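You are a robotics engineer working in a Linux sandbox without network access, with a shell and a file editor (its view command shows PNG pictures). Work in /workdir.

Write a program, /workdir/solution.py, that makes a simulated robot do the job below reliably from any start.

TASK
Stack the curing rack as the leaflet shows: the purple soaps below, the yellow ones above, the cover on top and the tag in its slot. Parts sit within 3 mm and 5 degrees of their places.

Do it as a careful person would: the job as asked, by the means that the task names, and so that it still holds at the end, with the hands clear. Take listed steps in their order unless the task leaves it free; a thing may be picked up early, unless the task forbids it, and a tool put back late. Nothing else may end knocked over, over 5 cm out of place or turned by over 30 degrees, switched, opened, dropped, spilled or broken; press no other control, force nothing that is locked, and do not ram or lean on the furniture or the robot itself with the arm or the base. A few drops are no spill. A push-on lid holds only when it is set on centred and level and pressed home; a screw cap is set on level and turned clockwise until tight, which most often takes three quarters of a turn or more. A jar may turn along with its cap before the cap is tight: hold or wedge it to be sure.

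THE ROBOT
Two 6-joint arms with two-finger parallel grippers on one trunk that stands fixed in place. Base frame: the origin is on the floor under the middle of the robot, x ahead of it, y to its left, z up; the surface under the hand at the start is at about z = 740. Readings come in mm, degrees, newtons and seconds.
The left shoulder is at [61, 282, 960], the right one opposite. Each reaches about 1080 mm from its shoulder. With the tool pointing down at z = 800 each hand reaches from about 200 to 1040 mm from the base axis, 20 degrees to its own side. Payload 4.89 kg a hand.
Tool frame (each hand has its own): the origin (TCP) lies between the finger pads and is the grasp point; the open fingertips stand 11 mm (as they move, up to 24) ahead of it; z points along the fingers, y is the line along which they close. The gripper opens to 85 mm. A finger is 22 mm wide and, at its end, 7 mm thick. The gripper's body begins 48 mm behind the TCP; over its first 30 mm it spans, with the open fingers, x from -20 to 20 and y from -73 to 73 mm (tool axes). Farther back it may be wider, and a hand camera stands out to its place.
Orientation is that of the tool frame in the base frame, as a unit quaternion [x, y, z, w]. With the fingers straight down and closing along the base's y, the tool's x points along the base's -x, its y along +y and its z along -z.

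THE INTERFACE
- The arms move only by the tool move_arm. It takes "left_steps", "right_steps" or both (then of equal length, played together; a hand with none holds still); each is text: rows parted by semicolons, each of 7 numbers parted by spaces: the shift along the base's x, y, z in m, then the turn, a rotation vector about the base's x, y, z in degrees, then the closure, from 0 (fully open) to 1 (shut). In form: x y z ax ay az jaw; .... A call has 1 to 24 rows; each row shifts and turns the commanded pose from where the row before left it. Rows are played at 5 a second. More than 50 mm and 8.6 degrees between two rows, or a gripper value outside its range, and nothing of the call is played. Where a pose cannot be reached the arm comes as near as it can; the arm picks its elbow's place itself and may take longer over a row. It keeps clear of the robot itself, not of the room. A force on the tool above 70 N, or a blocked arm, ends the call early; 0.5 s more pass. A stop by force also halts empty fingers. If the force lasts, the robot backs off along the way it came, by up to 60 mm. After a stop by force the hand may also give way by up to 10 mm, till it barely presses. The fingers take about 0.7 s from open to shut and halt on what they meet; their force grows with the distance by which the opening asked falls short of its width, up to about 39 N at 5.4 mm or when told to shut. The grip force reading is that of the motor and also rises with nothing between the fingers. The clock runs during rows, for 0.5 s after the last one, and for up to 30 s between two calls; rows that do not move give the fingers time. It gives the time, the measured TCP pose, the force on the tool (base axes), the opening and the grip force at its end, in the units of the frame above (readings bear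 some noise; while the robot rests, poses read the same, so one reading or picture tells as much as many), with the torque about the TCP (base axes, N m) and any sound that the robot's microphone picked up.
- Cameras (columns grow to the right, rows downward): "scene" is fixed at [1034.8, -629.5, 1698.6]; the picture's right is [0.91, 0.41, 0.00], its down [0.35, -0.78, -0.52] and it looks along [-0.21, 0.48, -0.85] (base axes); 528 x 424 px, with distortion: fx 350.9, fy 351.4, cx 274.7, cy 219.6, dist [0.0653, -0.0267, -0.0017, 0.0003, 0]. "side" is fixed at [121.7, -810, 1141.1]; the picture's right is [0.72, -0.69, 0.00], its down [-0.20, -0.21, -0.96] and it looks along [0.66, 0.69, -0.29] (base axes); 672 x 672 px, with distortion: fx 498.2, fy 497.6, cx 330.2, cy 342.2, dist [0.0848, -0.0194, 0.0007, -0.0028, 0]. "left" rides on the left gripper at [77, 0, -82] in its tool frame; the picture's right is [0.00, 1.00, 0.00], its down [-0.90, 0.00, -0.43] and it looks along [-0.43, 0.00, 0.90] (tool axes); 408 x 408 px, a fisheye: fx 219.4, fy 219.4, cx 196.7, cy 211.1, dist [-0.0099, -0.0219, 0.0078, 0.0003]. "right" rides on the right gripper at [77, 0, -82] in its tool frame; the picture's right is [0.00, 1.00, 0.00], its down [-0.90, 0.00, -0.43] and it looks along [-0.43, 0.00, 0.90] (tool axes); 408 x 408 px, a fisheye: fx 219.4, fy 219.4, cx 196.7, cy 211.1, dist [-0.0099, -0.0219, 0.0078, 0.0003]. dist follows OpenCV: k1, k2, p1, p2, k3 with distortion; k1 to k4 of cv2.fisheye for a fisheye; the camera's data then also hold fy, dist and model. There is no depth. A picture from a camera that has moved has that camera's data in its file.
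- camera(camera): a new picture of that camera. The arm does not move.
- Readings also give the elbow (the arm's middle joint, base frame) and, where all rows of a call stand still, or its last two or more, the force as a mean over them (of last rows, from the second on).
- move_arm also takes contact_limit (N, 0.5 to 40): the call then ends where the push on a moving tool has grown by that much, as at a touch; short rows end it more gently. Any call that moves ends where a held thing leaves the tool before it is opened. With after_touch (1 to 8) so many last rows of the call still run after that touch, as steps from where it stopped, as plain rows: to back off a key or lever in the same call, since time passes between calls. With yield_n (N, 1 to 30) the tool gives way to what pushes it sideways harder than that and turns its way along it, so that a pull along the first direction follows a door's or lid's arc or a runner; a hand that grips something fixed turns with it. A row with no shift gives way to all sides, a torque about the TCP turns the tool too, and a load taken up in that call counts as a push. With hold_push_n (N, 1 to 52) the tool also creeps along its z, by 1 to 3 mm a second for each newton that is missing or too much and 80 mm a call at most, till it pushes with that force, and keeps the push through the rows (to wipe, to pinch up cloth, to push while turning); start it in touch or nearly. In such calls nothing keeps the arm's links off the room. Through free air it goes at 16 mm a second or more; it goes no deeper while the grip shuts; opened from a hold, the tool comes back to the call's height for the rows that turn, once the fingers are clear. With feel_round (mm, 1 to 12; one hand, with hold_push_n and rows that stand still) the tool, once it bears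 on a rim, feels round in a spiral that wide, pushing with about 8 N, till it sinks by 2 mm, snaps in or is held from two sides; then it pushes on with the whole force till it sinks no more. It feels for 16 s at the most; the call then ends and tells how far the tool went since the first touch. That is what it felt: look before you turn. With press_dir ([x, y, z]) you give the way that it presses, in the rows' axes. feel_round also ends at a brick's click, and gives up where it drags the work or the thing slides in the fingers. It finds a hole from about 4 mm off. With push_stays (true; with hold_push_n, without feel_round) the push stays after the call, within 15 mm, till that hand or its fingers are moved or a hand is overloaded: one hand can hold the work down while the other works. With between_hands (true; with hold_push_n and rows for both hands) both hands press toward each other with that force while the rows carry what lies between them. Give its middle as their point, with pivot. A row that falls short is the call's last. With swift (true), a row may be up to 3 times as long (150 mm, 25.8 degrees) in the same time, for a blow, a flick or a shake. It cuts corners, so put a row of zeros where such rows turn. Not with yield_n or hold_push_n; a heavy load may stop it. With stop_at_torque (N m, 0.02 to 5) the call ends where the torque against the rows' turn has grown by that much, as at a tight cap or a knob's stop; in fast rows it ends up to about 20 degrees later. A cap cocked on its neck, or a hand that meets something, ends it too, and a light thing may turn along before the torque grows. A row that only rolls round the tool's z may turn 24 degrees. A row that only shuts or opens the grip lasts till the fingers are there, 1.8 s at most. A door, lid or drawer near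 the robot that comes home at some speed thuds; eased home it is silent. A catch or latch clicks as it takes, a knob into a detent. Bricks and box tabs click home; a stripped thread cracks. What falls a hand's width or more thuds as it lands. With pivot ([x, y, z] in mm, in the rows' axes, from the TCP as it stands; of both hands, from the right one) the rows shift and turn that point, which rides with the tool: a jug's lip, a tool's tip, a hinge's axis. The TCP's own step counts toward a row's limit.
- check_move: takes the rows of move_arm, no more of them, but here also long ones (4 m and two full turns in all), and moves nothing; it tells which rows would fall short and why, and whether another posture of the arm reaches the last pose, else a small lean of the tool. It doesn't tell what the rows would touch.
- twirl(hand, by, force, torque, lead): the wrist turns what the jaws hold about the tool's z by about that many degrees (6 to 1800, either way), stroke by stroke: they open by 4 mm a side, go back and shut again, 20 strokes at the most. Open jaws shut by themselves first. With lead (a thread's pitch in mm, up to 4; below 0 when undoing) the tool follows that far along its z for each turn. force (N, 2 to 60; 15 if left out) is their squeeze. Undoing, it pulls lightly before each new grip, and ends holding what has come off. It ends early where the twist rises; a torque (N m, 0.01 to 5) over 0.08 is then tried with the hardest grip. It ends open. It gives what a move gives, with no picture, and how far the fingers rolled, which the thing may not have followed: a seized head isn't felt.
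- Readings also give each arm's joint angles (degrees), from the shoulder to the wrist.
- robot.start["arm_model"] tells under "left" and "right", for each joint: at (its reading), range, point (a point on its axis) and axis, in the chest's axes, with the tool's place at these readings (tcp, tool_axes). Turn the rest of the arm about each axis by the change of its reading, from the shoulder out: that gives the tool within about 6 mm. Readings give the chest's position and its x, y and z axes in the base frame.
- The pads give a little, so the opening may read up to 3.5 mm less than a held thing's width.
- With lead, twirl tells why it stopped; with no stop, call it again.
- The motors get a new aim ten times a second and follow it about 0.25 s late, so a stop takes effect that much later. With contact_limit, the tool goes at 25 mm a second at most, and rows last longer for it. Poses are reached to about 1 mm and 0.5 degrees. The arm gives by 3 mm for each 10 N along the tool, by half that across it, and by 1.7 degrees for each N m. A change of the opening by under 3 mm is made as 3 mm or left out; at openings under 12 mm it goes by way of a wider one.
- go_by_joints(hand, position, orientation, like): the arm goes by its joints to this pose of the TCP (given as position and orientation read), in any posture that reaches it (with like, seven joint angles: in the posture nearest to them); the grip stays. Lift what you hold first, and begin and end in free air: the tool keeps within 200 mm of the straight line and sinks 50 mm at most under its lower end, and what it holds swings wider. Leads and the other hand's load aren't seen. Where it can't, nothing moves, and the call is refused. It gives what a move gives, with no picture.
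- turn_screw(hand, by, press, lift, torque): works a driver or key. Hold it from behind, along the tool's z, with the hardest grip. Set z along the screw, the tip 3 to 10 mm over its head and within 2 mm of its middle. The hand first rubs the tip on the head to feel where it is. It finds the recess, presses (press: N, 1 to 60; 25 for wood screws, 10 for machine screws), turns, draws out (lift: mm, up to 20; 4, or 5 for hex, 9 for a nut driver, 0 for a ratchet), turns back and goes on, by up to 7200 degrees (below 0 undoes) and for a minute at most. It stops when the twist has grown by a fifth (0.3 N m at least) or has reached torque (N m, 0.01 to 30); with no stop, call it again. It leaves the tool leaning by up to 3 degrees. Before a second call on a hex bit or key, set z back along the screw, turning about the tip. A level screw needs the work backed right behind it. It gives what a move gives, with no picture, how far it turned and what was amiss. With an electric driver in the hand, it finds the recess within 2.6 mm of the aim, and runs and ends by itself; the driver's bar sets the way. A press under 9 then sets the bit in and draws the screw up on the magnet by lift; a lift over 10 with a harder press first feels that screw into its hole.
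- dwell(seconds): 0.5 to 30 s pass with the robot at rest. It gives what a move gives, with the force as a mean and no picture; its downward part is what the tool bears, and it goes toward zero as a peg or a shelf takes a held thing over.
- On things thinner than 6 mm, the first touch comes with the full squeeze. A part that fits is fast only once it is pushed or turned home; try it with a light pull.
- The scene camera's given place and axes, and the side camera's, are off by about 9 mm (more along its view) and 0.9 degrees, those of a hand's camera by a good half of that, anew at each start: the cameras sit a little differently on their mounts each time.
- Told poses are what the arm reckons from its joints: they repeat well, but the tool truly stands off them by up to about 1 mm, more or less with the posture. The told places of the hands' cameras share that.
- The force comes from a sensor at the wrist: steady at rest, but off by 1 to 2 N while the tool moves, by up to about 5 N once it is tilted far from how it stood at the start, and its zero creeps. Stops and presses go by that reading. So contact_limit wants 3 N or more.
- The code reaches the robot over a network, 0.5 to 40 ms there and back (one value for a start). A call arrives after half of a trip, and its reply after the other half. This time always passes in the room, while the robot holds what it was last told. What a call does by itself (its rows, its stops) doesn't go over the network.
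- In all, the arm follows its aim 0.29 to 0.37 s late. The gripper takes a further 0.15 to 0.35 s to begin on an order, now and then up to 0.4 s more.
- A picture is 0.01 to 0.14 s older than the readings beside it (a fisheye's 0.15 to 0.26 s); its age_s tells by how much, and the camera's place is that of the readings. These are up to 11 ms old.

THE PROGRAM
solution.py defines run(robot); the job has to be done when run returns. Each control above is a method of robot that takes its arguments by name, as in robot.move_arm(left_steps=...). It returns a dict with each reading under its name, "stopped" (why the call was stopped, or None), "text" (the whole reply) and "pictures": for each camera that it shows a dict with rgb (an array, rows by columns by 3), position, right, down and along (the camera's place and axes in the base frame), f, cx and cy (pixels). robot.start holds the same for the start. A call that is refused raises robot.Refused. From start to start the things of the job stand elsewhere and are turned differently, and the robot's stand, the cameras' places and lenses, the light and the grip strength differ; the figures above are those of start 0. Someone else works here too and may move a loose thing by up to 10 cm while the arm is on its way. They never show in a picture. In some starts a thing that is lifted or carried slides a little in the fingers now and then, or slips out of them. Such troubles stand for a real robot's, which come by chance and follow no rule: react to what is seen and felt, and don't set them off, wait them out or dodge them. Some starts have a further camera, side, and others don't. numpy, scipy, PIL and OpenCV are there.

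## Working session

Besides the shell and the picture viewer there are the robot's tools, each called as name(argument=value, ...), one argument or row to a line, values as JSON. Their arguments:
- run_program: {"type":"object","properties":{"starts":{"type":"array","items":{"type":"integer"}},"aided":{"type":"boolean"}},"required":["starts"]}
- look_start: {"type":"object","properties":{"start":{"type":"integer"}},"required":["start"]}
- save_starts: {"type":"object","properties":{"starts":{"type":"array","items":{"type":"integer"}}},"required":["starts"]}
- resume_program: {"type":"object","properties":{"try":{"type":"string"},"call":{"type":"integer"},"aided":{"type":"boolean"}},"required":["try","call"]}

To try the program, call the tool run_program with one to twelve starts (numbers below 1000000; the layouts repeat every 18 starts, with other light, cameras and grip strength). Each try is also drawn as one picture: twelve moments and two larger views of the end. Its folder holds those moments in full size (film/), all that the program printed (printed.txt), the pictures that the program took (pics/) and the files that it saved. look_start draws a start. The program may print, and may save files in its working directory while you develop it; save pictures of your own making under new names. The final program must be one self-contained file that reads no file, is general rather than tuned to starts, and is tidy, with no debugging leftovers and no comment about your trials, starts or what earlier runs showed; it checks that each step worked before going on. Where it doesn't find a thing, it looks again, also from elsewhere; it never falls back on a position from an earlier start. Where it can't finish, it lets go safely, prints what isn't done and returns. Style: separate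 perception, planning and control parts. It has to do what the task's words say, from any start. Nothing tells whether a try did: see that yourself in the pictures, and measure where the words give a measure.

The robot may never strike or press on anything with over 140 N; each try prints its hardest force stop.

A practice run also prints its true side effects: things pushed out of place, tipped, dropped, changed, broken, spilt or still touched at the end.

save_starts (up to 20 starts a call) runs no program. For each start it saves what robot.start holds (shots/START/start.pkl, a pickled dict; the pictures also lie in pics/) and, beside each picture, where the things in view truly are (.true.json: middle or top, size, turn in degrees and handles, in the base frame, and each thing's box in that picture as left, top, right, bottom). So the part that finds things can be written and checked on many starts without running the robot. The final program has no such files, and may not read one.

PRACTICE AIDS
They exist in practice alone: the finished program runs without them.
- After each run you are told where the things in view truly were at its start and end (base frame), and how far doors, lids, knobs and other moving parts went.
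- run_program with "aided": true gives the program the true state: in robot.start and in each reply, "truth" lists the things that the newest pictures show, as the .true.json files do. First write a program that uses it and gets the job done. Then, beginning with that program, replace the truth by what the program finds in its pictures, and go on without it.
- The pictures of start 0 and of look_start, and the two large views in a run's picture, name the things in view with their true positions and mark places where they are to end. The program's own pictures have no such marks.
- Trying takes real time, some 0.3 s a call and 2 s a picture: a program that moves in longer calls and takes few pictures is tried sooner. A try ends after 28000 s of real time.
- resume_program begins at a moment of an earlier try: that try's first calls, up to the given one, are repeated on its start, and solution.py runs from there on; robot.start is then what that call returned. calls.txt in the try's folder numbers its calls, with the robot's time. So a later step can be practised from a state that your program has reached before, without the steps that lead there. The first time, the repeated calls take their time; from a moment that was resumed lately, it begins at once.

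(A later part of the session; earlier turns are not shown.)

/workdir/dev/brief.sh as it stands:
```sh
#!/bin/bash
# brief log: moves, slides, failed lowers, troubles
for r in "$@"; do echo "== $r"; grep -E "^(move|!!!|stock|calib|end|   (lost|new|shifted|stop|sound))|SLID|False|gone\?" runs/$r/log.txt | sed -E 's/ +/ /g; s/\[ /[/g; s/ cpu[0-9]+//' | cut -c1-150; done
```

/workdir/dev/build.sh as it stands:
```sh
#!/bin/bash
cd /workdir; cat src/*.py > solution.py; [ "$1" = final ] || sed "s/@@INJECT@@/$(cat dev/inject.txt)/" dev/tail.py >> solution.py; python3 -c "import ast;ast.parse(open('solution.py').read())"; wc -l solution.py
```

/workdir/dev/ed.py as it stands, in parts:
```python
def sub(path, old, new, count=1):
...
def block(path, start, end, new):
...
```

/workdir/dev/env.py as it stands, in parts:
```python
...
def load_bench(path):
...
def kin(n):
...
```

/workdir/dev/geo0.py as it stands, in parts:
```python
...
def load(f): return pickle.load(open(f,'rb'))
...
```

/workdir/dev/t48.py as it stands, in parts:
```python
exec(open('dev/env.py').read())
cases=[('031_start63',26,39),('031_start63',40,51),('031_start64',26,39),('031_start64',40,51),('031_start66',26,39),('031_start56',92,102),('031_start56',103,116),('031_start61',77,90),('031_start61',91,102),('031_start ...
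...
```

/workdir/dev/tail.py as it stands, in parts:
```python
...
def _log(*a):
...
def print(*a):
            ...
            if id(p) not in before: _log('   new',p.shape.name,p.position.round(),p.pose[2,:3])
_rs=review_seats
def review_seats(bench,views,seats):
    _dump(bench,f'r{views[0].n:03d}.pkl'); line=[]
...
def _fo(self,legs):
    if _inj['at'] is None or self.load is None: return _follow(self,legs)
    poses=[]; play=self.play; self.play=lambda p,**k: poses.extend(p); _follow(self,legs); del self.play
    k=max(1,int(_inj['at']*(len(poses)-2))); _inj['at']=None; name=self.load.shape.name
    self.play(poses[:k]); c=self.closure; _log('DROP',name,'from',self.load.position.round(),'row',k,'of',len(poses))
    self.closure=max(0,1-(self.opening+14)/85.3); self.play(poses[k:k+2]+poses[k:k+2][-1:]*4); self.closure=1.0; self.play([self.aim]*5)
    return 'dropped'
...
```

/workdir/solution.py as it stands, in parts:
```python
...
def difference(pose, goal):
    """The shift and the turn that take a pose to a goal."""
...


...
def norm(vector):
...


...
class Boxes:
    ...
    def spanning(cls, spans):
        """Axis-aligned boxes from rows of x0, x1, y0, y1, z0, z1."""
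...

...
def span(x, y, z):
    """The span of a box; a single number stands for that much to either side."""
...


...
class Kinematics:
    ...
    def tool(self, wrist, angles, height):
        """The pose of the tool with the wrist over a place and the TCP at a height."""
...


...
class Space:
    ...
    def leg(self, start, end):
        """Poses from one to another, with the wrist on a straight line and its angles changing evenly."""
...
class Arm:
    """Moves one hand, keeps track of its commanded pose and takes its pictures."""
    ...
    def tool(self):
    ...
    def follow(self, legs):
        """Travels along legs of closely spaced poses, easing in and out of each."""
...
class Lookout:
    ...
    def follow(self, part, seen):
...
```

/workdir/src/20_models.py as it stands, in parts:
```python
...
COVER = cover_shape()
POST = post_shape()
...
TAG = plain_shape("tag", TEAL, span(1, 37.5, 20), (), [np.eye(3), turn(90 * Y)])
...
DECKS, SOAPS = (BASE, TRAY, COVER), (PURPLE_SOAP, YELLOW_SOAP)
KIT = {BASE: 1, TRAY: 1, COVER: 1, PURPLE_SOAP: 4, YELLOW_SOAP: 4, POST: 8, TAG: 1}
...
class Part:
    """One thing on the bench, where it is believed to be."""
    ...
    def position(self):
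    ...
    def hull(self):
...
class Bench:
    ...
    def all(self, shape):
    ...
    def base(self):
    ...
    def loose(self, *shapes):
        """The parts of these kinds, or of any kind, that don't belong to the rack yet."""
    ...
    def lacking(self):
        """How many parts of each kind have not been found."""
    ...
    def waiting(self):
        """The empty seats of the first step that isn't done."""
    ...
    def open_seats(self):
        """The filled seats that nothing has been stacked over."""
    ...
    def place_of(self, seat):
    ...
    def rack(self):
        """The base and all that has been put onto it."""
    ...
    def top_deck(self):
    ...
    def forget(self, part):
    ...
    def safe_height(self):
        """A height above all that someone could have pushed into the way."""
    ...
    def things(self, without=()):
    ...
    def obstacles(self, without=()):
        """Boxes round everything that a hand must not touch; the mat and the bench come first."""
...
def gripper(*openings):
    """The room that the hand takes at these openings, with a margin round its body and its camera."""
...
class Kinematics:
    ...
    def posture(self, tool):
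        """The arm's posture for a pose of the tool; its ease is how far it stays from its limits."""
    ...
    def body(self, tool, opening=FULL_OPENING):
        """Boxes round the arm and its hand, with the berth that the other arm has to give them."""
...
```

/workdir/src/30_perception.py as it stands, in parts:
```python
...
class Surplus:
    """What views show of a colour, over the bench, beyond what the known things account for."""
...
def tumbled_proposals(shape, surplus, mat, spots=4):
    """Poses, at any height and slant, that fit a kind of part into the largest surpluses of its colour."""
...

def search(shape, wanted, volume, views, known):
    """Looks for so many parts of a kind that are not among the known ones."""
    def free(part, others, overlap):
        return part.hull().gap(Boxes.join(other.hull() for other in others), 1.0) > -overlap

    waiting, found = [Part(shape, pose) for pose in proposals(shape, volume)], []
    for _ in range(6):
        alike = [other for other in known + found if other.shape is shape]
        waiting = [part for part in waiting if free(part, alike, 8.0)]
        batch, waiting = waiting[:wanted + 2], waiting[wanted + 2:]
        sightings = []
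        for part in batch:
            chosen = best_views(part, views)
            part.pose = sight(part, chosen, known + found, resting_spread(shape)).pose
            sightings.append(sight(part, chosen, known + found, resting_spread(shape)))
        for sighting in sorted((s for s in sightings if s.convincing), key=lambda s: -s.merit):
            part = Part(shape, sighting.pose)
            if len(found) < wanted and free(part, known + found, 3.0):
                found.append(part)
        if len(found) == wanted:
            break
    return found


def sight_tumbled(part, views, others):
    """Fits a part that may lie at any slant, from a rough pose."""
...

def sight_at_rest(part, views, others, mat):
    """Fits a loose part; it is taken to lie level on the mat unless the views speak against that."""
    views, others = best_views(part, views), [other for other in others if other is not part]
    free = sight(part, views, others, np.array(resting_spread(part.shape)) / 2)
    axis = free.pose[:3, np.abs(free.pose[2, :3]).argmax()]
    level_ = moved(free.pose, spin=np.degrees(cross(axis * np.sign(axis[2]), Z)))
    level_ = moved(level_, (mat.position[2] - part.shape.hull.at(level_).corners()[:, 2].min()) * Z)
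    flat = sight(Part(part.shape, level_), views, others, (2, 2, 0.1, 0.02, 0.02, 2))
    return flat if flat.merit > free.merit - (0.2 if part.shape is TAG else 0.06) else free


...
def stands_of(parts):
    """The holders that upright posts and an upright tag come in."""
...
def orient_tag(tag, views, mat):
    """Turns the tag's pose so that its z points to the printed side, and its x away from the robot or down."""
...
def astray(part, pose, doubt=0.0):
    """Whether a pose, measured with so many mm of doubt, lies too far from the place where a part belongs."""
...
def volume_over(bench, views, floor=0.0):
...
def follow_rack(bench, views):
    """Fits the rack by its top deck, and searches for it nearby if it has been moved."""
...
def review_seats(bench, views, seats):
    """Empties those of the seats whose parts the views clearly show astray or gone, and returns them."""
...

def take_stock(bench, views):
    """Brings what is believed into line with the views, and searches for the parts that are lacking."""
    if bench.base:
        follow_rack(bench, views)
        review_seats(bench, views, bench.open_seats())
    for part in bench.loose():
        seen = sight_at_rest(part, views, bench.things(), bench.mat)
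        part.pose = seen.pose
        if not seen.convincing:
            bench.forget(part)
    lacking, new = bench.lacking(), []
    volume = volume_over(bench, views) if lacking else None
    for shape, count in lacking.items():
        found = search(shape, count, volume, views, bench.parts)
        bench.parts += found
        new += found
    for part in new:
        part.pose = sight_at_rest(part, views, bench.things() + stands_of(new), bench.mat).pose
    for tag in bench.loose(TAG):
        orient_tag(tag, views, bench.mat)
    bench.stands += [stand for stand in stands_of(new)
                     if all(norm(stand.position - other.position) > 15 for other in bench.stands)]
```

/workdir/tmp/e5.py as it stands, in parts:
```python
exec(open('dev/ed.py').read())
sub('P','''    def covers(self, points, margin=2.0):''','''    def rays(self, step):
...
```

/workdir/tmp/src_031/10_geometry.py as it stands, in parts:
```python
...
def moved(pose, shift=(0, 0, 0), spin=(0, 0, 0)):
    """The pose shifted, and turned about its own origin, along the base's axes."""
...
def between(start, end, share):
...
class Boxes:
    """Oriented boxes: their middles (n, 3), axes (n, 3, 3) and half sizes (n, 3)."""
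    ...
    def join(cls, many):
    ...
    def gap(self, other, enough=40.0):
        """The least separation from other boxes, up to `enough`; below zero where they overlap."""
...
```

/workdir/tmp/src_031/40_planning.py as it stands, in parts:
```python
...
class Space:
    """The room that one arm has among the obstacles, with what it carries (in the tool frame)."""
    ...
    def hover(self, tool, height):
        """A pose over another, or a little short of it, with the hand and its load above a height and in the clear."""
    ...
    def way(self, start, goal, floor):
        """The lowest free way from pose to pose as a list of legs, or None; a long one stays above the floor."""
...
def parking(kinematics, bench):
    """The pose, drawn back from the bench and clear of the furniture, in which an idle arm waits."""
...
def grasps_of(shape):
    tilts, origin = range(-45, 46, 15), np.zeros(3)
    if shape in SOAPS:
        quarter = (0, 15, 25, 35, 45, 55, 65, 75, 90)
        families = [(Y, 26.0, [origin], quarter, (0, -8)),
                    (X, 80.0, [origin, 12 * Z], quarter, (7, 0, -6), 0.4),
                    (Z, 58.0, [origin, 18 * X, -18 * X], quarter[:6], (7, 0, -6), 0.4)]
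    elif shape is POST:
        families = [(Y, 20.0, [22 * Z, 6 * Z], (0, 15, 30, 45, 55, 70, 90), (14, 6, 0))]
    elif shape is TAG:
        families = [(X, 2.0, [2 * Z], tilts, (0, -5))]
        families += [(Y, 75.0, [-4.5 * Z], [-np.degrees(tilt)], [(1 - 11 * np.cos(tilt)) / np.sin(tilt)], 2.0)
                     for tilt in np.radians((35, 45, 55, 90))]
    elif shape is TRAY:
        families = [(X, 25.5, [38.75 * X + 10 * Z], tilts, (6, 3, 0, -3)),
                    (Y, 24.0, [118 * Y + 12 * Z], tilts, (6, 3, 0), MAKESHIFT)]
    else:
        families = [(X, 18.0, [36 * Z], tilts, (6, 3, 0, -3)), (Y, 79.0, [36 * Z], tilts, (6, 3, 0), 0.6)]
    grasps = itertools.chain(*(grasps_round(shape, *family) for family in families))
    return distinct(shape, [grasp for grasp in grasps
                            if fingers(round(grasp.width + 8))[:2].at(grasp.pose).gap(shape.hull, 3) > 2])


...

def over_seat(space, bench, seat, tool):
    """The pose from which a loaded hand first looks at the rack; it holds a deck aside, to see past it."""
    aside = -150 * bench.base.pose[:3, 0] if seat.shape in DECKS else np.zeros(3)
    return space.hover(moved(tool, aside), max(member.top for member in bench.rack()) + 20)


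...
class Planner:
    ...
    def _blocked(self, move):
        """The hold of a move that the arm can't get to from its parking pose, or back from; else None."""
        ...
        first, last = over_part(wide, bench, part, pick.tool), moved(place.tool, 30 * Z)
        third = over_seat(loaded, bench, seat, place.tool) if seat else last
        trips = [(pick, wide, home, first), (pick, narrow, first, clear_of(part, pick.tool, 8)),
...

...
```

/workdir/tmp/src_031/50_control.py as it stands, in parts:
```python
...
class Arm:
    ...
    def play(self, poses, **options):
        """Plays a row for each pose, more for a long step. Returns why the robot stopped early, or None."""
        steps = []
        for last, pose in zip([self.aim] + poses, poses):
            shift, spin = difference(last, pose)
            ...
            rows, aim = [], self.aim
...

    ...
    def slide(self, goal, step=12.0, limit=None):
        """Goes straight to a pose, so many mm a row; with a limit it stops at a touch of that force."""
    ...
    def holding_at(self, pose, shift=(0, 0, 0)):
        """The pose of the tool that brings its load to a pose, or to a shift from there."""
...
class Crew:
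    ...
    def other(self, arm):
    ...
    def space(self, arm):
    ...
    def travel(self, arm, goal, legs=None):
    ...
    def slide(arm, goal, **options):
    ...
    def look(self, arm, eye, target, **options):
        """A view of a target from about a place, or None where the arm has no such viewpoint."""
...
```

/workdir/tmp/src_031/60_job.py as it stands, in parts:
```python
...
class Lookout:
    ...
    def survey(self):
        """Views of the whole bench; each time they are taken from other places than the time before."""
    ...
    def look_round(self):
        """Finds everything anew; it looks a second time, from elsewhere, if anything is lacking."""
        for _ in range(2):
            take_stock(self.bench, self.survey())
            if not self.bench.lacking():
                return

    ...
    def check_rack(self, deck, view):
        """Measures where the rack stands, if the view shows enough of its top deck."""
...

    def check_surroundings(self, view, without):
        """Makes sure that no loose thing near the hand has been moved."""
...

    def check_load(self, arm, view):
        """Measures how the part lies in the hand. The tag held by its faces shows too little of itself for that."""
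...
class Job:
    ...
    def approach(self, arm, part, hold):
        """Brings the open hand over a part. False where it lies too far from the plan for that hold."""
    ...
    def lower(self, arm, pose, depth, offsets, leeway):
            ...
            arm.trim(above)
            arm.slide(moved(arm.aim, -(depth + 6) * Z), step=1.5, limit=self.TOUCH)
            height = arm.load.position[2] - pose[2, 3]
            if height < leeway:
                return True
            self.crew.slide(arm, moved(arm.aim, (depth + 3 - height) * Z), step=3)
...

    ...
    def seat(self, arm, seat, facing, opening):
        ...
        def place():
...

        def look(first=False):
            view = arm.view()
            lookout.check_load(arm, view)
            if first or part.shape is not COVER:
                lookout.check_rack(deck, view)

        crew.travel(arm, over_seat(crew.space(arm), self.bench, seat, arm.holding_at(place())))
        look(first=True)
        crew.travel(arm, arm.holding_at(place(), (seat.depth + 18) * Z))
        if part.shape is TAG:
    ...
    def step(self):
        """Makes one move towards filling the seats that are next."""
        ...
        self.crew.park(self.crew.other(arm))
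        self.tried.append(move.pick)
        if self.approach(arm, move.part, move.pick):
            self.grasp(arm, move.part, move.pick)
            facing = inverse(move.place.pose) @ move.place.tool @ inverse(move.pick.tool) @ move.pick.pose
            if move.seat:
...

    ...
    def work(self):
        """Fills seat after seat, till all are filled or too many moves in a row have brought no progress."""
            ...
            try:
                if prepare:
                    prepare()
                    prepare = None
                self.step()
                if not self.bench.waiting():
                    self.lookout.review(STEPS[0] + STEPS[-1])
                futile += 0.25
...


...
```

```bash
cd /workdir && for n in 134 196 258 320 382; do sed -n "$n,$((n+4))p" runs/031_start63/calls.txt | tr '\n' '|'; echo; done; python3 - <<'E'
exec(open('dev/env.py').read())
import glob
K=kin(63)
for f in sorted(glob.glob('runs/031_start63/h*.pkl')):
    h=pickle.load(open(f,'rb')); b=load_bench(f.replace('/h','/f'))
    t=h['right'][0]; p=K['right'].posture(t); pk=parking(K['right'],b); print(f[-9:],t[:3,3],p.angles,pk[:3,3])
sp=Space(K['right'],Boxes.join([b.obstacles(),K['left'].body(h['left'][0])]),gripper(85))
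legs=sp.way(t,pk,b.safe_height()); print([len(l) for l in legs])
for l in legs:
    for q in l[::4]: print(q[:3,3],K['right'].posture(q).angles)
E
```

```text
134 354.2 s move_arm|135 354.2 s camera|136 378.1 s move_arm|137 381.8 s move_arm|138 387.0 s move_arm|
196 526.2 s move_arm|197 526.2 s camera|198 549.9 s move_arm|199 553.6 s move_arm|200 558.8 s move_arm|
258 698.5 s move_arm|259 698.5 s camera|260 722.2 s move_arm|261 725.9 s move_arm|262 731.1 s move_arm|
320 872.0 s move_arm|321 872.0 s camera|322 897.7 s move_arm|323 901.3 s move_arm|324 906.6 s move_arm|
382 1047.1 s move_arm|383 1047.1 s camera|384 1071.6 s move_arm|
h0073.pkl [ 481.5 -431.3 1031.5] [ 0.02 -0.11  0.03] [ 481.7 -431.2 1030. ]
h0135.pkl [ 594.5 -462.9  936.7] [  22.26   14.11 -125.07] [ 481.7 -431.2 1030. ]
h0197.pkl [ 593.7 -462.8  938.2] [  22.41   14.29 -125.01] [ 481.7 -431.2 1030. ]
h0259.pkl [ 592.9 -463.   938.9] [  22.48   14.02 -125.03] [ 481.7 -431.2 1030. ]
h0321.pkl [ 592.4 -463.1  940. ] [  22.57   14.29 -125.04] [ 481.7 -431.2 1030. ]
h0383.pkl [ 592.3 -463.1  941. ] [  22.4    14.7  -124.91] [ 481.7 -431.2 1030. ]
[41]
[ 589.8  -462.14  943.17] [  21.85   14.34 -121.86]
[ 579.66 -458.37  951.85] [  19.67   12.91 -109.67]
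[ 569.29 -454.71  960.54] [ 17.48  11.47 -97.49]
[ 558.72 -451.17  969.22] [ 15.3   10.04 -85.3 ]
[ 547.98 -447.78  977.9 ] [ 13.11   8.6  -73.12]
[ 537.1  -444.54  986.59] [ 10.93   7.17 -60.93]
[ 526.12 -441.48  995.27] [  8.74   5.74 -48.74]
[ 515.05 -438.6  1003.95] [  6.56   4.3  -36.56]
[ 503.94 -435.92 1012.63] [  4.37   2.87 -24.37]
[ 492.81 -433.45 1021.32] [  2.19   1.43 -12.19]
[ 481.7 -431.2 1030. ] [-0. -0.  0.]
```

```bash
cd /workdir && cat src/*.py > solution.py && cat >> solution.py <<'E'

def run(robot):
    arm=Arm(robot,'right'); K=arm.kinematics
    print(arm.tool[:3,3], robot.start['right_joint angles'])
    goal=K.tool(np.array([481.7,-431.2,1272]),(0,0,0),1030)
    sp=Space(K,Boxes.spanning([span(1,1,1)]),gripper(85))
    class R:
        start=robot.start; Refused=robot.Refused
        def move_arm(s,**k):
            r=robot.move_arm(**k); print(k['right_steps'][-70:]); print(r['text'][:900]); return r
    arm.robot=R(); home=arm.aim
    for g in (goal,home,goal):
        legs=[sp.leg(arm.aim,g)]
        play=arm.play; P=[]; arm.play=lambda p,**k:P.extend(p); arm.follow(legs); del arm.play
        print('->',arm.play(P[:24]), [norm(v).round(1) for v in difference(P[23],arm.tool)])
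        print('->',arm.play(P[24:]), [norm(v).round(1) for v in difference(P[-1],arm.tool)])
E
python3 - <<'E'
import pickle
s=pickle.load(open('/workdir/shots/9/start.pkl','rb')); print([k for k in s])
E
```

```text
['stopped', 'text', 'clock', 'left_position', 'left_orientation', 'left_ft_force', 'left_ft_torque', 'left_grip_width', 'left_grasp_force', 'left_joint angles', 'left_elbow', 'right_position', 'right_orientation', 'right_ft_force', 'right_ft_torque', 'right_grip_width', 'right_grasp_force', 'right_joint angles', 'right_elbow', 'chest position', 'chest axes', 'pictures', 'arm_model']
```

resume_program(
  try="031_start63",
  call=382,
  aided=true,
)

```text
start 63: the program ran to its end; ended at 1074 s after 6 calls; force stops 0; side effects: none; picture: runs/032_start63/film.png
truly, at the start (base frame, mm): curing rack base middle [838.0, -28.0, 766.0], turned -90.0 degrees; fresh lavender soap middle [781.0, 260.0, 762.0], turned 176.0 degrees; rack post middle [714.0, 68.0, 795.0], turned -90.0 degrees; fresh lavender soap middle [753.0, 412.0, 760.0], turned 90.0 degrees; rack post middle [714.0, 123.0, 795.0], turned -90.0 degrees; fresh lavender soap middle [822.0, 405.0, 762.0], turned 90.0 degrees; rack post middle [715.0, 178.0, 795.0], turned -90.0 degrees; fresh lavender soap middle [804.0, 332.0, 778.0], turned -93.0 degrees; rack post middle [715.0, 233.0, 795.0], turned -90.0 degrees; fresh lemongrass soap middle [800.0, -208.0, 778.0], turned -87.0 degrees; rack post middle [713.0, -122.0, 795.0], turned -90.0 degrees; fresh lemongrass soap middle [800.0, -268.0, 778.0], turned -92.0 degrees; rack post middle [712.0, -177.0, 795.0], turned -90.0 degrees; fresh lemongrass soap middle [745.0, -446.0, 762.0], turned -95.0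 degrees; rack post middle [712.0, -232.0, 795.0], turned -90.0 degrees; fresh lemongrass soap middle [728.0, -358.0, 762.0], turned 176.0 degrees
truly, at the end (base frame, mm): curing rack base middle [838.0, -28.0, 766.0], turned -90.0 degrees; fresh lavender soap middle [781.0, 260.0, 762.0], turned 176.0 degrees; rack post middle [714.0, 68.0, 795.0], turned -90.0 degrees; fresh lavender soap middle [753.0, 412.0, 760.0], turned 90.0 degrees; rack post middle [714.0, 123.0, 795.0], turned -90.0 degrees; fresh lavender soap middle [822.0, 405.0, 762.0], turned 90.0 degrees; rack post middle [715.0, 178.0, 795.0], turned -90.0 degrees; fresh lavender soap middle [804.0, 332.0, 778.0], turned -93.0 degrees; rack post middle [715.0, 233.0, 795.0], turned -90.0 degrees; fresh lemongrass soap middle [800.0, -208.0, 778.0], turned -87.0 degrees; rack post middle [713.0, -122.0, 795.0], turned -90.0 degrees; fresh lemongrass soap middle [800.0, -268.0, 778.0], turned -92.0 degrees; rack post middle [712.0, -177.0, 795.0], turned -90.0 degrees; fresh lemongrass soap middle [745.0, -446.0, 762.0], turned -95.0 degrees; rack post middle [712.0, -232.0, 795.0], turned -90.0 degrees; fresh lemongrass soap middle [728.0, -358.0, 762.0], turned 176.0 degrees
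les: [-9.7, -10.6, 0.0, 117.0, 106.3, 90.7, 0.9]
left_elbow: [-15.8, 399.9, 1378.0]
right_position: [591.6, -463.6, 940.9]
right_orientation: [0.936, 0.266, 0.229, 0.033]
right_ft_force: [0.8, 1.0, 0.7]
right_mean force: [0.71, 1.06, 0.79]
right_ft_torque: [-0.1, 0.17, -0.04]
right_grip_width: 85.2
right_grasp_force: 0.1
right_joint angles: [-26.1, 3.4, 0.0, 129.2, 155.3, 75.5, 125.1]
right_elbow: [86.2, -425.0, 1384.0]
right joints allow a turn about the tool's z of: [50.0, -300.0]
chest position: [-0.0, -0.0, 960.0]
chest axes: [[1.0, 0.0, 0.0], [0.0, 1.0, 0.0], [0.0, 0.0, 1.0]]
-> None [np.float64(0.9), np.float64(0.4)]
01172;-0.004404 0.001081 0.003447 -0.798163 0.890936 4.971763 0.001172
clock: 1070.7
left_position: [473.9, 357.5, 1025.3]
left_orientation: [-0.091, 0.996, 0.006, -0.001]
left_ft_force: [-0.7, -1.2, 0.8]
left_ft_torque: [0.18, -0.12, -0.01]
left_grip_width: 85.2
left_grasp_force: 0.1
left_joint angles: [-9.7, -10.6, 0.0, 117.0, 106.3, 90.7, 0.9]
left_elbow: [-15.8, 399.9, 1378.0]
right_position: [509.6, -437.7, 1007.9]
right_orientation: [0.441, 0.895, 0.038, 0.049]
right_ft_force: [-0.1, 0.7, 0.7]
right_ft_torque: [-0.08, 0.03, -0.01]
right_grip_width: 85.2
right_grasp_force: 0.1
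right_joint angles: [-21.8, -8.9, 0.0, 120.1, 117.2, 86.1, 30.9]
right_elbow: [1.9, -389.2, 1379.9]
right joints allow a turn about the tool's z of: [140.0, -200.0]
chest position: [-0.0, -0.0, 960.0]
chest axes: [[1.0, 0.0, 0.0], [0.0, 1.0, 0.0], [0.0, 0.0, 1.0]]
-> None [np.float64(0.7), np.float64(0.5)]
.001172;0.000000 0.000000 0.000000 0.000000 0.000000 0.000000 0.001172
clock: 1074.4
left_position: [473.9, 357.4, 1025.3]
left_orientation: [-0.091, 0.996, 0.006, -0.001]
left_ft_force: [-0.8, -1.5, 0.6]
left_mean force: [-0.83, -1.26, 0.51]
left_ft_torque: [0.23, -0.14, -0.02]
left_grip_width: 85.2
left_grasp_force: 0.0
left_joint angles: [-9.7, -10.6, 0.0, 117.0, 106.3, 90.7, 0.9]
left_elbow: [-15.8, 399.9, 1378.0]
right_position: [481.2, -431.5, 1030.7]
right_orientation: [0.175, 0.985, 0.003, 0.002]
right_ft_force: [0.0, 0.2, 0.6]
right_mean force: [0.01, 0.5, 0.71]
right_ft_torque: [-0.01, 0.05, 0.01]
right_grip_width: 85.2
right_grasp_force: 0.0
right_joint angles: [-20.4, -10.8, 0.0, 116.4, 105.8, 89.6, -0.3]
right_elbow: [-12.0, -386.0, 1376.8]
right joints allow a turn about the tool's z of: [170.0, -170.0]
chest position: [-0.0, -0.0, 960.0]
chest axes: [[1.0, 0.0, 0.0], [0.0, 1.0, 0.0], [0.0, 0.0, 1.0]]
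-> None [np.float64(0.9), np.float64(0.4)]
```

```bash
cd /workdir && grep -n "^->\|clock\|right_position\|right_joint\|stopped\|short" runs/032_start63/printed.txt | cut -c1-200; head -3 runs/032_start63/printed.txt | cut -c1-200; tail -8 runs/032_start63/calls.txt
```

```text
3:clock: 1052.6
12:right_position: [509.6, -437.8, 1007.8]
18:right_joint angles: [-21.8, -8.9, 0.0, 120.2, 117.1, 86.0, 31.0]
23:-> None [np.float64(0.7), np.float64(0.3)]
25:clock: 1056.2
35:right_position: [481.3, -431.9, 1030.5]
42:right_joint angles: [-20.3, -10.7, 0.0, 116.3, 105.7, 89.8, -0.3]
47:-> None [np.float64(0.9), np.float64(0.3)]
49:clock: 1061.6
58:right_position: [565.5, -453.9, 963.7]
64:right_joint angles: [-24.6, -1.9, 0.0, 126.7, 141.9, 79.1, 93.8]
69:-> None [np.float64(0.8), np.float64(0.4)]
71:clock: 1065.3
81:right_position: [591.6, -463.6, 940.9]
88:right_joint angles: [-26.1, 3.4, 0.0, 129.2, 155.3, 75.5, 125.1]
93:-> None [np.float64(0.9), np.float64(0.4)]
95:clock: 1070.7
104:right_position: [509.6, -437.7, 1007.9]
110:right_joint angles: [-21.8, -8.9, 0.0, 120.1, 117.2, 86.1, 30.9]
115:-> None [np.float64(0.7), np.float64(0.5)]
117:clock: 1074.4
127:right_position: [481.2, -431.5, 1030.7]
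134:right_joint angles: [-20.4, -10.8, 0.0, 116.4, 105.8, 89.6, -0.3]
139:-> None [np.float64(0.9), np.float64(0.4)]
[ 592.3 -463.   940.9] [-26.1, 3.5, 0.0, 129.0, 155.0, 75.3, 124.9]
01172;-0.004404 0.001081 0.003447 -0.798163 0.890936 4.971763 0.001172
clock: 1052.6
381 1042.7 s camera
382 1047.1 s move_arm
383 1052.6 s move_arm
384 1056.2 s move_arm
385 1061.6 s move_arm
386 1065.3 s move_arm
387 1070.7 s move_arm
388 1074.4 s move_arm
```

```bash
cd /workdir && cat src/*.py > solution.py && cat >> solution.py <<'E'

def run(robot):
    arm=Arm(robot,'right')
    def go(row,n):
        a=arm.tool
        for _ in range(n): arm.readings=robot.move_arm(right_steps=';'.join([row]*24))
        print(row,n,[np.round(v,2) for v in difference(a,arm.tool)])
    go('0 0 0.00004 0 0 0 0',5); go('0 0 0.00014 0 0 0 0',3); go('0 0 0.00044 0 0 0 0',1)
    go('0 0 0 0 0 0.04 0',5); go('0 0 0 0 0 -0.14 0',3); go('0 0 0 0 0 0.004 0',10)
    a=arm.tool; K=arm.kinematics; sp=Space(K,Boxes.spanning([span(1,1,1)]),gripper(85)); arm.aim=home=arm.tool
    goal=K.tool(np.array([481.7,-431.2,1272]),(0,0,0),1030)
    for i in range(4):
        for g in (goal,home): arm.follow([sp.leg(arm.aim,g)]); print([np.round(v,2) for v in difference(g,arm.tool)])
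E
```

```text
(no output)
```

resume_program(
  try="031_start63",
  call=382,
  aided=true,
)

```text
start 63: the program ran to its end; ended at 1268 s after 43 calls; force stops 0; side effects: none; picture: runs/033_start63/film.png
truly, at the start (base frame, mm): curing rack base middle [838.0, -28.0, 766.0], turned -90.0 degrees; fresh lavender soap middle [781.0, 260.0, 762.0], turned 176.0 degrees; rack post middle [714.0, 68.0, 795.0], turned -90.0 degrees; fresh lavender soap middle [753.0, 412.0, 760.0], turned 90.0 degrees; rack post middle [714.0, 123.0, 795.0], turned -90.0 degrees; fresh lavender soap middle [822.0, 405.0, 762.0], turned 90.0 degrees; rack post middle [715.0, 178.0, 795.0], turned -90.0 degrees; fresh lavender soap middle [804.0, 332.0, 778.0], turned -93.0 degrees; rack post middle [715.0, 233.0, 795.0], turned -90.0 degrees; fresh lemongrass soap middle [800.0, -208.0, 778.0], turned -87.0 degrees; rack post middle [713.0, -122.0, 795.0], turned -90.0 degrees; fresh lemongrass soap middle [800.0, -268.0, 778.0], turned -92.0 degrees; rack post middle [712.0, -177.0, 795.0], turned -90.0 degrees; fresh lemongrass soap middle [745.0, -446.0, 762.0], turned -95.0 degrees; rack post middle [712.0, -232.0, 795.0], turned -90.0 degrees; fresh lemongrass soap middle [728.0, -358.0, 762.0], turned 176.0 degrees
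truly, at the end (base frame, mm): curing rack base middle [838.0, -28.0, 766.0], turned -90.0 degrees; fresh lavender soap middle [781.0, 260.0, 762.0], turned 176.0 degrees; rack post middle [714.0, 68.0, 795.0], turned -90.0 degrees; fresh lavender soap middle [753.0, 412.0, 760.0], turned 90.0 degrees; rack post middle [714.0, 123.0, 795.0], turned -90.0 degrees; fresh lavender soap middle [822.0, 405.0, 762.0], turned 90.0 degrees; rack post middle [715.0, 178.0, 795.0], turned -90.0 degrees; fresh lavender soap middle [804.0, 332.0, 778.0], turned -93.0 degrees; rack post middle [715.0, 233.0, 795.0], turned -90.0 degrees; fresh lemongrass soap middle [800.0, -208.0, 778.0], turned -87.0 degrees; rack post middle [713.0, -122.0, 795.0], turned -90.0 degrees; fresh lemongrass soap middle [800.0, -268.0, 778.0], turned -92.0 degrees; rack post middle [712.0, -177.0, 795.0], turned -90.0 degrees; fresh lemongrass soap middle [745.0, -446.0, 762.0], turned -95.0 degrees; rack post middle [712.0, -232.0, 795.0], turned -90.0 degrees; fresh lemongrass soap middle [728.0, -358.0, 762.0], turned 176.0 degrees
0 0 0.00004 0 0 0 0 5 [array([0., 0., 0.]), array([-0.08, -0.03, -0.13])]
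0 0 0.00014 0 0 0 0 3 [array([-0.2, -0.2,  7.1]), array([0.08, 0.03, 0.13])]
0 0 0.00044 0 0 0 0 1 [array([ 0. ,  0.2, 10.3]), array([0., 0., 0.])]
0 0 0 0 0 0.04 0 5 [array([ 0.1, -0.3, -0.1]), array([-0.01, -0.02,  4.58])]
0 0 0 0 0 -0.14 0 3 [array([-0.5,  0.5,  0.3]), array([-0.06, -0.1 , -9.68])]
0 0 0 0 0 0.004 0 10 [array([0., 0., 0.]), array([0., 0., 0.])]
[array([ 0.5, -0.9, -0.8]), array([ 0.07, -0.25, -0.23])]
[array([ 0. , -0.8, -0.2]), array([-0.29, -0.06, -0.21])]
[array([ 0.4, -0.3, -0.7]), array([ 0.26, -0.51, -0.23])]
[array([ 0.3, -0.5, -0.7]), array([-0.48,  0.14, -0.14])]
[array([ 0.1, -0.5, -0.8]), array([ 0.41, -0.31, -0.1 ])]
[array([ 0.3, -0.9, -0.1]), array([-0.32,  0.05, -0.22])]
[array([ 0.3, -0.9, -0.3]), array([ 0.41, -0.31, -0.34])]
[array([-0.3, -0.7, -0.7]), array([-0.4 ,  0.13, -0.46])]
```

```bash
cd /workdir && python3 - <<'E'
exec(open('dev/ed.py').read())
block('C','        steps = []\n','            try:\n','''        marks = []
        for last, pose in zip([self.aim] + poses, poses):
            shift, spin = difference(last, pose)
            count = 1 + int(max(norm(shift) / 48, norm(spin) / 8.4))
            marks += [between(last, pose, (n + 1) / count) for n in range(count)]
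        for first in range(0, len(marks), self.MOST_ROWS):
            rows, aim = [], self.aim
            for mark in marks[first:first + self.MOST_ROWS]:
                shift, spin = difference(aim, mark)
                shift, spin = shift.round(1), spin.round(2)  # as finely as the robot takes them
                rows.append(" ".join(f"{value:.4f}" for value in (*shift / 1000, *spin, self.closure)))
                aim = moved(aim, shift, spin)
''')

# perception
sub('P','''def search(shape, wanted, volume, views, known):
    """Looks for so many parts of a kind that are not among the known ones."""
    def free(part, others, overlap):
        return part.hull().gap(Boxes.join(other.hull() for other in others), 1.0) > -overlap

''','''def has_room(part, others, overlap):
    """Whether a part overlaps none of the others by more than so many mm."""
    return part.hull().gap(Boxes.join(other.hull() for other in others), 1.0) > -overlap


def search(shape, wanted, volume, views, known):
    """Looks for so many parts of a kind, resting level, that are not among the known ones."""
''')
sub('P','if free(part, alike, 8.0)]','if has_room(part, alike, 8.0)]')
sub('P','and free(part, known + found, 3.0)','and has_room(part, known + found, 3.0)')
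sub('P','''def sight_at_rest(''','''def search_tumbled(shape, bench, views):
    """Looks for one more part of a kind, in the seats that wait for it and at any height and slant."""
    poses = [bench.place_of(seat) for seat in bench.waiting() if seat.shape is shape]
    poses += tumbled_proposals(shape, Surplus(views, bench, shape.key), bench.mat)[:8]
    sightings = [sight_tumbled(Part(shape, pose), views, bench.things()) for pose in poses]
    for seen in sorted(sightings, key=lambda seen: -seen.merit):
        part = Part(shape, seen.pose)
        if seen.convincing and seen.edges > 0.58 and seen.count > 250 and has_room(part, bench.parts, 4.0):
            return part
    return None


def sight_at_rest(''')
block('P','def take_stock(',None,'''def find_lacking(bench, views):
    """Searches for the parts that are lacking: first among those that rest level, then among the fallen."""
    volume, new = volume_over(bench, views), []
    for shape, count in bench.lacking().items():
        found = search(shape, count, volume, views, bench.parts)
        bench.parts += found
        new += found
    for part in new:
        others = bench.things() + stands_of(new)
        seen = sight_at_rest(part, views, others, bench.mat)
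        aslant = sight_tumbled(part, views, others) if seen.edges < 0.7 else seen
        part.pose = (aslant if aslant.edges > seen.edges + 0.15 else seen).pose
    stands = [stand for stand in stands_of(new)
              if all(norm(stand.position - other.position) > 15 for other in bench.stands)]
    bench.stands = (bench.stands + stands)[:KIT[POST] + KIT[TAG]]
    for shape in bench.lacking() if bench.base else []:
        while shape in bench.lacking() and (part := search_tumbled(shape, bench, views)):
            bench.parts.append(part)


def take_stock(bench, views):
    """Brings what is believed into line with the views; a part that has come to lie in a waiting seat stays there."""
    if bench.base:
        follow_rack(bench, views)
        review_seats(bench, views, bench.open_seats())
    for part in bench.loose():
        seen = sight_at_rest(part, views, bench.things(), bench.mat)
        part.pose = seen.pose
        if not seen.convincing:
            bench.forget(part)
    if bench.lacking():
        find_lacking(bench, views)
    for tag in bench.loose(TAG):
        orient_tag(tag, views, bench.mat)
    for seat in bench.waiting() if bench.base else []:
        for part in bench.loose(seat.shape):
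            if not astray(part, bench.place_of(seat), -0.8):
                bench.seated[seat] = part


''')

# planning
sub('L','''def over_seat(space, bench, seat, tool):
    """The pose from which a loaded hand first looks at the rack; it holds a deck aside, to see past it."""
    aside = -150 * bench.base.pose[:3, 0] if seat.shape in DECKS else np.zeros(3)
    return space.hover(moved(tool, aside), max(member.top for member in bench.rack()) + 20)
''','''def over_rack(space, bench, tool, margin=20):
    """The pose from which a hand first looks at the place on the rack where it is to work."""
    return space.hover(tool, max(member.top for member in bench.rack()) + margin)
''')
sub('L','third = over_seat(loaded, bench, seat, place.tool)','third = over_rack(loaded, bench, place.tool)')
sub('L','''        families = [(X, 2.0, [2 * Z], tilts, (0, -5))]
''','''        families = [(X, 2.0, [2 * Z], tilts, (0, -5, -11)), (Y, 75.0, [origin], (0, 15, -15), (0, -8), 1.8)]
''')

# job
sub('J','''            arm.slide(moved(arm.aim, -(depth + 6) * Z), step=1.5, limit=self.TOUCH)
            height = arm.load.position[2] - pose[2, 3]
            if height < leeway:
''','''            touched = arm.slide(moved(arm.aim, -(depth + 12) * Z), step=1.5, limit=self.TOUCH)
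            height = arm.load.position[2] - pose[2, 3]
            if touched and height < leeway:
''')
sub('J','''        def look(first=False):
            view = arm.view()
            lookout.check_load(arm, view)
            if first or part.shape is not COVER:
                lookout.check_rack(deck, view)

        crew.travel(arm, over_seat(crew.space(arm), self.bench, seat, arm.holding_at(place())))
        look(first=True)
''','''        def look():
            view = arm.view()
            lookout.check_load(arm, view)
            if part.shape is not COVER:
                lookout.check_rack(deck, view)

        crew.travel(arm, over_rack(crew.space(arm), self.bench, arm.holding_at(place())))
        look()
''')
sub('J','''        self.tried.append(move.pick)
        if self.approach(''','''        self.tried.append(move.pick)
        if move.seat and move.seat.shape in DECKS:
            self.lookout.preview(arm, move.place.tool)
        if self.approach(''')
sub('J','''    def check_surroundings(''','''    def preview(self, arm, tool):
        """Measures the rack with the empty hand, from over the pose in which a deck will hide it."""
        self.crew.travel(arm, over_rack(self.crew.space(arm), self.bench, tool, 70))
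        self.check_rack(self.bench.top_deck(), arm.view())

    def check_surroundings(''')
sub('J','''                if prepare:
                    prepare()
                    prepare = None
                self.step()
''','''                if prepare:
                    prepare()
                    prepare = None
                if self.bench.waiting():
                    self.step()
''')
sub('J','''        for _ in range(2):
            take_stock(self.bench, self.survey())
            if not self.bench.lacking():
''','''        views = []
        for _ in range(2):
            views = self.survey() + views
            take_stock(self.bench, views)
            if not self.bench.lacking():
''')
E
tail -c 300 src/30_perception.py; python3 --version; cat dev/sim.py
```

```text
cking(bench, views)
    for tag in bench.loose(TAG):
        orient_tag(tag, views, bench.mat)
    for seat in bench.waiting() if bench.base else []:
        for part in bench.loose(seat.shape):
            if not astray(part, bench.place_of(seat), -0.8):
                bench.seated[seat] = part


Python 3.13.15
# kinematic dry run of the whole Job, without pictures
exec(open('dev/env.py').read())
class Robot:
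    Refused=RuntimeError
    def __init__(s,n): s.start=dict(start(n%18)); s.r=dict(s.start); s.r['stopped']=None; s.calls=0; s.width=None
    def move_arm(s,**k):
        s.calls+=1
        for h in HANDS:
            if h+'_steps' in k:
                T=toolpose(s.r,h)
                for row in k[h+'_steps'].split(';'):
                    v=np.array(row.split(),float); T=moved(T,v[:3]*1000,v[3:6])
                s.r[h+'_position']=T[:3,3]; s.r[h+'_orientation']=Rotation.from_matrix(T[:3,:3]).as_quat()
                s.r[h+'_grip_width']=s.width if v[6]==1 else 85.3-85.6*v[6]
        return dict(s.r)
Arm.view=lambda s: 1
for f in ('check_part','check_rack','check_surroundings','check_load','check_seated'): setattr(Lookout,f,lambda *a,**k: None)
def follow_rack(*a): pass
def review_seats(*a): return []
def take_stock(*a): pass
def _acq(s):
    s.survey()
    for a in s.crew.arms.values():
        a.mount.calibrated=any(s.crew.nearer(apply(s.bench.mat.pose,(0,y,0))) is a for y in (400,-400))
        if a.mount.calibrated:
            s.crew.park(s.crew.other(a)); base=s.bench.base; n=0
            for twist in (-120,-75,-30,15,60,105):
                n+=bool(s.crew.look(a,base.position+turn(twist*Z)@(-70 if twist%2 else -20,0,230),base.position,twists=(twist,twist-20,twist+20)))
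            if n<3: OUT.append(f'CAL{a.hand[0]}{n}')
Lookout.get_acquainted=_acq
_g=Job.grasp
def _grasp(s,arm,part,hold): arm.robot.width=hold.grasp.width; _g(s,arm,part,hold)
Job.grasp=_grasp
def _lo(s,arm,pose,depth,offsets,leeway): arm.slide(arm.holding_at(pose)); return True
Job.lower=_lo
_sd=Job.release
def _rel(s,arm,pose,opening): arm.slide(arm.holding_at(pose)); _sd(s,arm,pose,opening)
Job.release=_rel
tilt=lambda T: round(np.degrees(np.arccos(min(1,-T[2,2]))))
OUT=[]; VERBOSE=[False]; MOVES=[0]; LAST=[None]
_nm=Planner.next_move
def _next(s,seats):
    m=_nm(s,seats); LAST[0]=m
    if s.barred: OUT.append(f'b{len(s.barred)}')
    if m:
        MOVES[0]+=1
        if VERBOSE[0] or m.part.shape is not seats[0].shape: OUT.append(f"{m.part.shape.name[:3]}{'' if m.seat else '>'} {m.pick.hand[0]}{m.pick.grasp.width:.0f} {tilt(m.pick.tool)}/{tilt(m.place.tool)}")
    return m
Planner.next_move=_next
import builtins,traceback
def print(*a,**k):
    if a and str(a[0]).startswith('Trouble'):
        e=sys.exc_info()[1]; m=LAST[0]
        OUT.append('!'+str(a[0])[9:]+'@'+'/'.join(f.name for f in traceback.extract_tb(e.__traceback__)[1:-1])+(f' {m.part.shape.name[:3]} {m.pick.hand[0]}{m.pick.grasp.width:.0f} {tilt(m.pick.tool)}/{tilt(m.place.tool)}' if m else ''))
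    else: builtins.print(*a,**k)
def dry(b,n,verbose=False):
    OUT.clear(); VERBOSE[0]=verbose; MOVES[0]=0; t=time.time(); r=Robot(n); job=Job({h:Arm(r,h) for h in HANDS},b); job.work()
    try:
        for a in job.arms.values(): job.crew.park(a)
    except Trouble: OUT.append('!park')
    print('FAIL' if b.waiting() else 'ok',MOVES[0],f'{time.time()-t:.0f}s',' | '.join(OUT),flush=True); return job
def first(run): return load_bench(sorted(glob.glob(f'runs/{run}/p[0-9]*.pkl'))[0]),int(run.split('start')[1])
def explain():
    _w=Space.way
    def way(self,start,goal,floor):
        r=_w(self,start,goal,floor)
        if r is None:
            k=self.kinematics
            for n,T in (('start',start),('goal',goal)):
                for rise in (0,30,90,200):
                    U=self.raised(T,T[2,3]+rise); gs=[Space(k,self.obstacles[i:i+1],self.hand,self.load).gap(U,20) for i in range(len(self.obstacles.half))]
                    print(' ',n,rise,U[:3,3].round(),U[:3,2],k.posture(U).angles.round(),round(k.posture(U).ease),round(min(gs),1),np.argmin(gs),'/',len(gs),self.obstacles.middle[np.argmin(gs)].round())
            print(OUT[-3:]); traceback.print_stack(limit=5); sys.exit()
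        return r
    Space.way=way
if __name__=='__main__':
    if '-x' in sys.argv: explain()
    for run in [a for a in sys.argv[1:] if a[0]!='-']:
        print(run,end=' '); dry(*first(run),'-v' in sys.argv)
```

```bash
cd /workdir && for r in 029_start41 029_start57 030_start60 030_start66 025_start43 025_start49; do echo == $r; grep -E -B3 -A2 "^!!!.*(slipped|left the tool)" runs/$r/log.txt | grep -E "^(move|   stop|!!!|   hand .* (tray|post|cover|tag|soap)$|   sound)" | cut -c1-140; done; echo; cat runs/029_*/log.txt runs/030_*/log.txt | grep "lower \[.*True" | python3 -c "
import sys,re,numpy as np
H=[]
for l in sys.stdin:
    m=re.search(r'at \[(.*?)\] \[(.*?)\] w (\S+)',l)
    if m: H.append([*map(float,m[1].split()),*map(float,m[2].split()),float(m[3])])
H=np.array(H); print(len(H)); 
for lo,hi in ((0,5),(15,19.4),(19.4,22),(22,30),(50,90)):
    h=H[(H[:,6]>lo)&(H[:,6]<=hi)]; print(lo,hi,len(h),np.percentile(h[:,2],[0,5,50,95,100]).round(1),np.percentile(h[:,5],[0,5,50,95,100]).round(1))
"
```

```text
== 029_start41
   stop [323] stopped in row 15 (left hand): the held thing left the tool; the commanded pose is now the measured one
   sound [323] heard: thud
!!! [323] Trouble: the tray slipped out of the fingers.
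   hand left [881.8 192.5 909.6] [ 0.   -0.25 -0.97] [1.   0.01 0.  ] 0.0 tray
== 029_start57
   stop [293] stopped in row 16 (left hand): the held thing left the tool; the commanded pose is now the measured one
   sound [293] heard: thud
!!! [293] Trouble: the post slipped out of the fingers.
   hand left [774.3  76.1 957.8] [ 0.25  0.03 -0.97] [-0.13  0.99 -0.  ] 0.0 post
== 030_start60
   stop [341] stopped in row 9 (left hand): the held thing left the tool; the commanded pose is now the measured one
!!! [341] Trouble: the tray slipped out of the fingers.
   hand left [1005.   237.6  925.9] [ 0.43 -0.04 -0.9 ] [ 0.04  1.   -0.02] 0.0 tray
   stop [593] stopped in row 14 (right hand): the held thing left the tool; the commanded pose is now the measured one
   sound [593] heard: thud
!!! [593] Trouble: the post slipped out of the fingers.
   hand right [ 796.9 -213.1  959.9] [ 0.26  0.02 -0.97] [-0.09  1.   -0.  ] 0.0 post
== 030_start66
   stop [605] stopped in row 7 (right hand): the held thing left the tool; the commanded pose is now the measured one
!!! [605] Trouble: the cover slipped out of the fingers.
   hand right [ 915.9 -392.5  898.5] [-0.01  0.04 -1.  ] [ 0.99  0.12 -0.  ] 0.0 cover
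   stop [650] stopped in row 15 (right hand): the held thing left the tool; the commanded pose is now the measured one
   sound [650] heard: thud
!!! [650] Trouble: the right arm was stopped on its way: stopped in row 15 (right hand): the held thing left the tool; the commanded pose is
   hand right [ 898.1 -393.4 1035.2] [ 0.    0.04 -1.  ] [-0.09  0.99  0.04] 65.9 cover
== 025_start43
   stop [65] stopped in row 6 (right hand): the held thing left the tool; the commanded pose is now the measured one
!!! [65] Trouble: the tag slipped out of the fingers.
== 025_start49
   stop [273] stopped in row 5 (right hand): the held thing left the tool; the commanded pose is now the measured one
!!! [273] Trouble: the post slipped out of the fingers.

324
0 5 17 [-1.1 -1.   0.1  0.3  0.4] [0.6 0.6 3.1 4.9 5.1]
15 19.4 7 [-0.9 -0.8  0.   0.4  0.5] [-1.8 -1.2  0.4  2.6  2.6]
19.4 22 137 [-0.9 -0.2  0.3  0.8  2.1] [-0.5  0.1  1.7  6.2  7.1]
22 30 64 [-1.1 -0.9  0.3  1.1  1.5] [-1.8 -0.5  0.6  3.7  4.9]
50 90 99 [-2.  -1.2  0.4  1.9  2.9] [-2.8 -1.8  1.8  5.5  6.2]
```

```bash
cd /workdir && python3 - <<'E'
exec(open('dev/ed.py').read())
s=open('dev/sim.py').read()
if 'Job.gauge' not in s: sub('dev/sim.py','Job.lower=_lo\n','Job.lower=_lo\nJob.gauge=lambda *a: None\n')
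sub('T',"k=max(1,int(_inj['at']*(len(poses)-2)))","k=min(len(poses)-3,1+int(_inj['at']*17))")
sub('T','''_rs=review_seats
''','''_st=search_tumbled
def search_tumbled(shape,bench,views):
    t=_tm.process_time(); p=_st(shape,bench,views); _log('   tumbled',shape.name,p and (p.position.round(),p.pose[2,:3]),f'cpu{_tm.process_time()-t:.0f}'); return p
_rs=review_seats
''')
sub('dev/brief.sh','(lost|new|','(tumbled|lost|new|')
sub('dev/brief.sh','^(move|','^(DROP|move|')
E
(timeout 570 python3 dev/sim.py 030_start56 030_start58 030_start60 030_start61 030_start63 > tmp/s1.txt 2>&1 & timeout 570 python3 dev/sim.py 030_start64 030_start65 030_start66 030_start67 029_start55 > tmp/s2.txt 2>&1; wait); cat tmp/s1.txt tmp/s2.txt
```

```text
030_start56 ok 20 55s 
030_start58 ok 20 89s 
030_start60 ok 23 90s 
030_start61 ok 23 121s b2
030_start63 ok 23 103s 
030_start64 ok 23 101s 
030_start65 ok 21 83s 
030_start66 ok 20 85s b1
030_start67 ok 22 97s 
029_start55 ok 22 92s 
```

```bash
cd /workdir && cat dev/inject.txt && echo "{'*':[0.2],'tag':[0.6,0],'tray':[0.7,0],'cover':[0.7,0],'seed':1}" > dev/inject.txt && dev/build.sh && rm -rf tmp/src_034 && cp -r src tmp/src_034
```

```text
{'*':[0.25],'tag':[1,0],'tray':[0.7,0],'cover':[0.7,0],'seed':0}
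2400 solution.py
```

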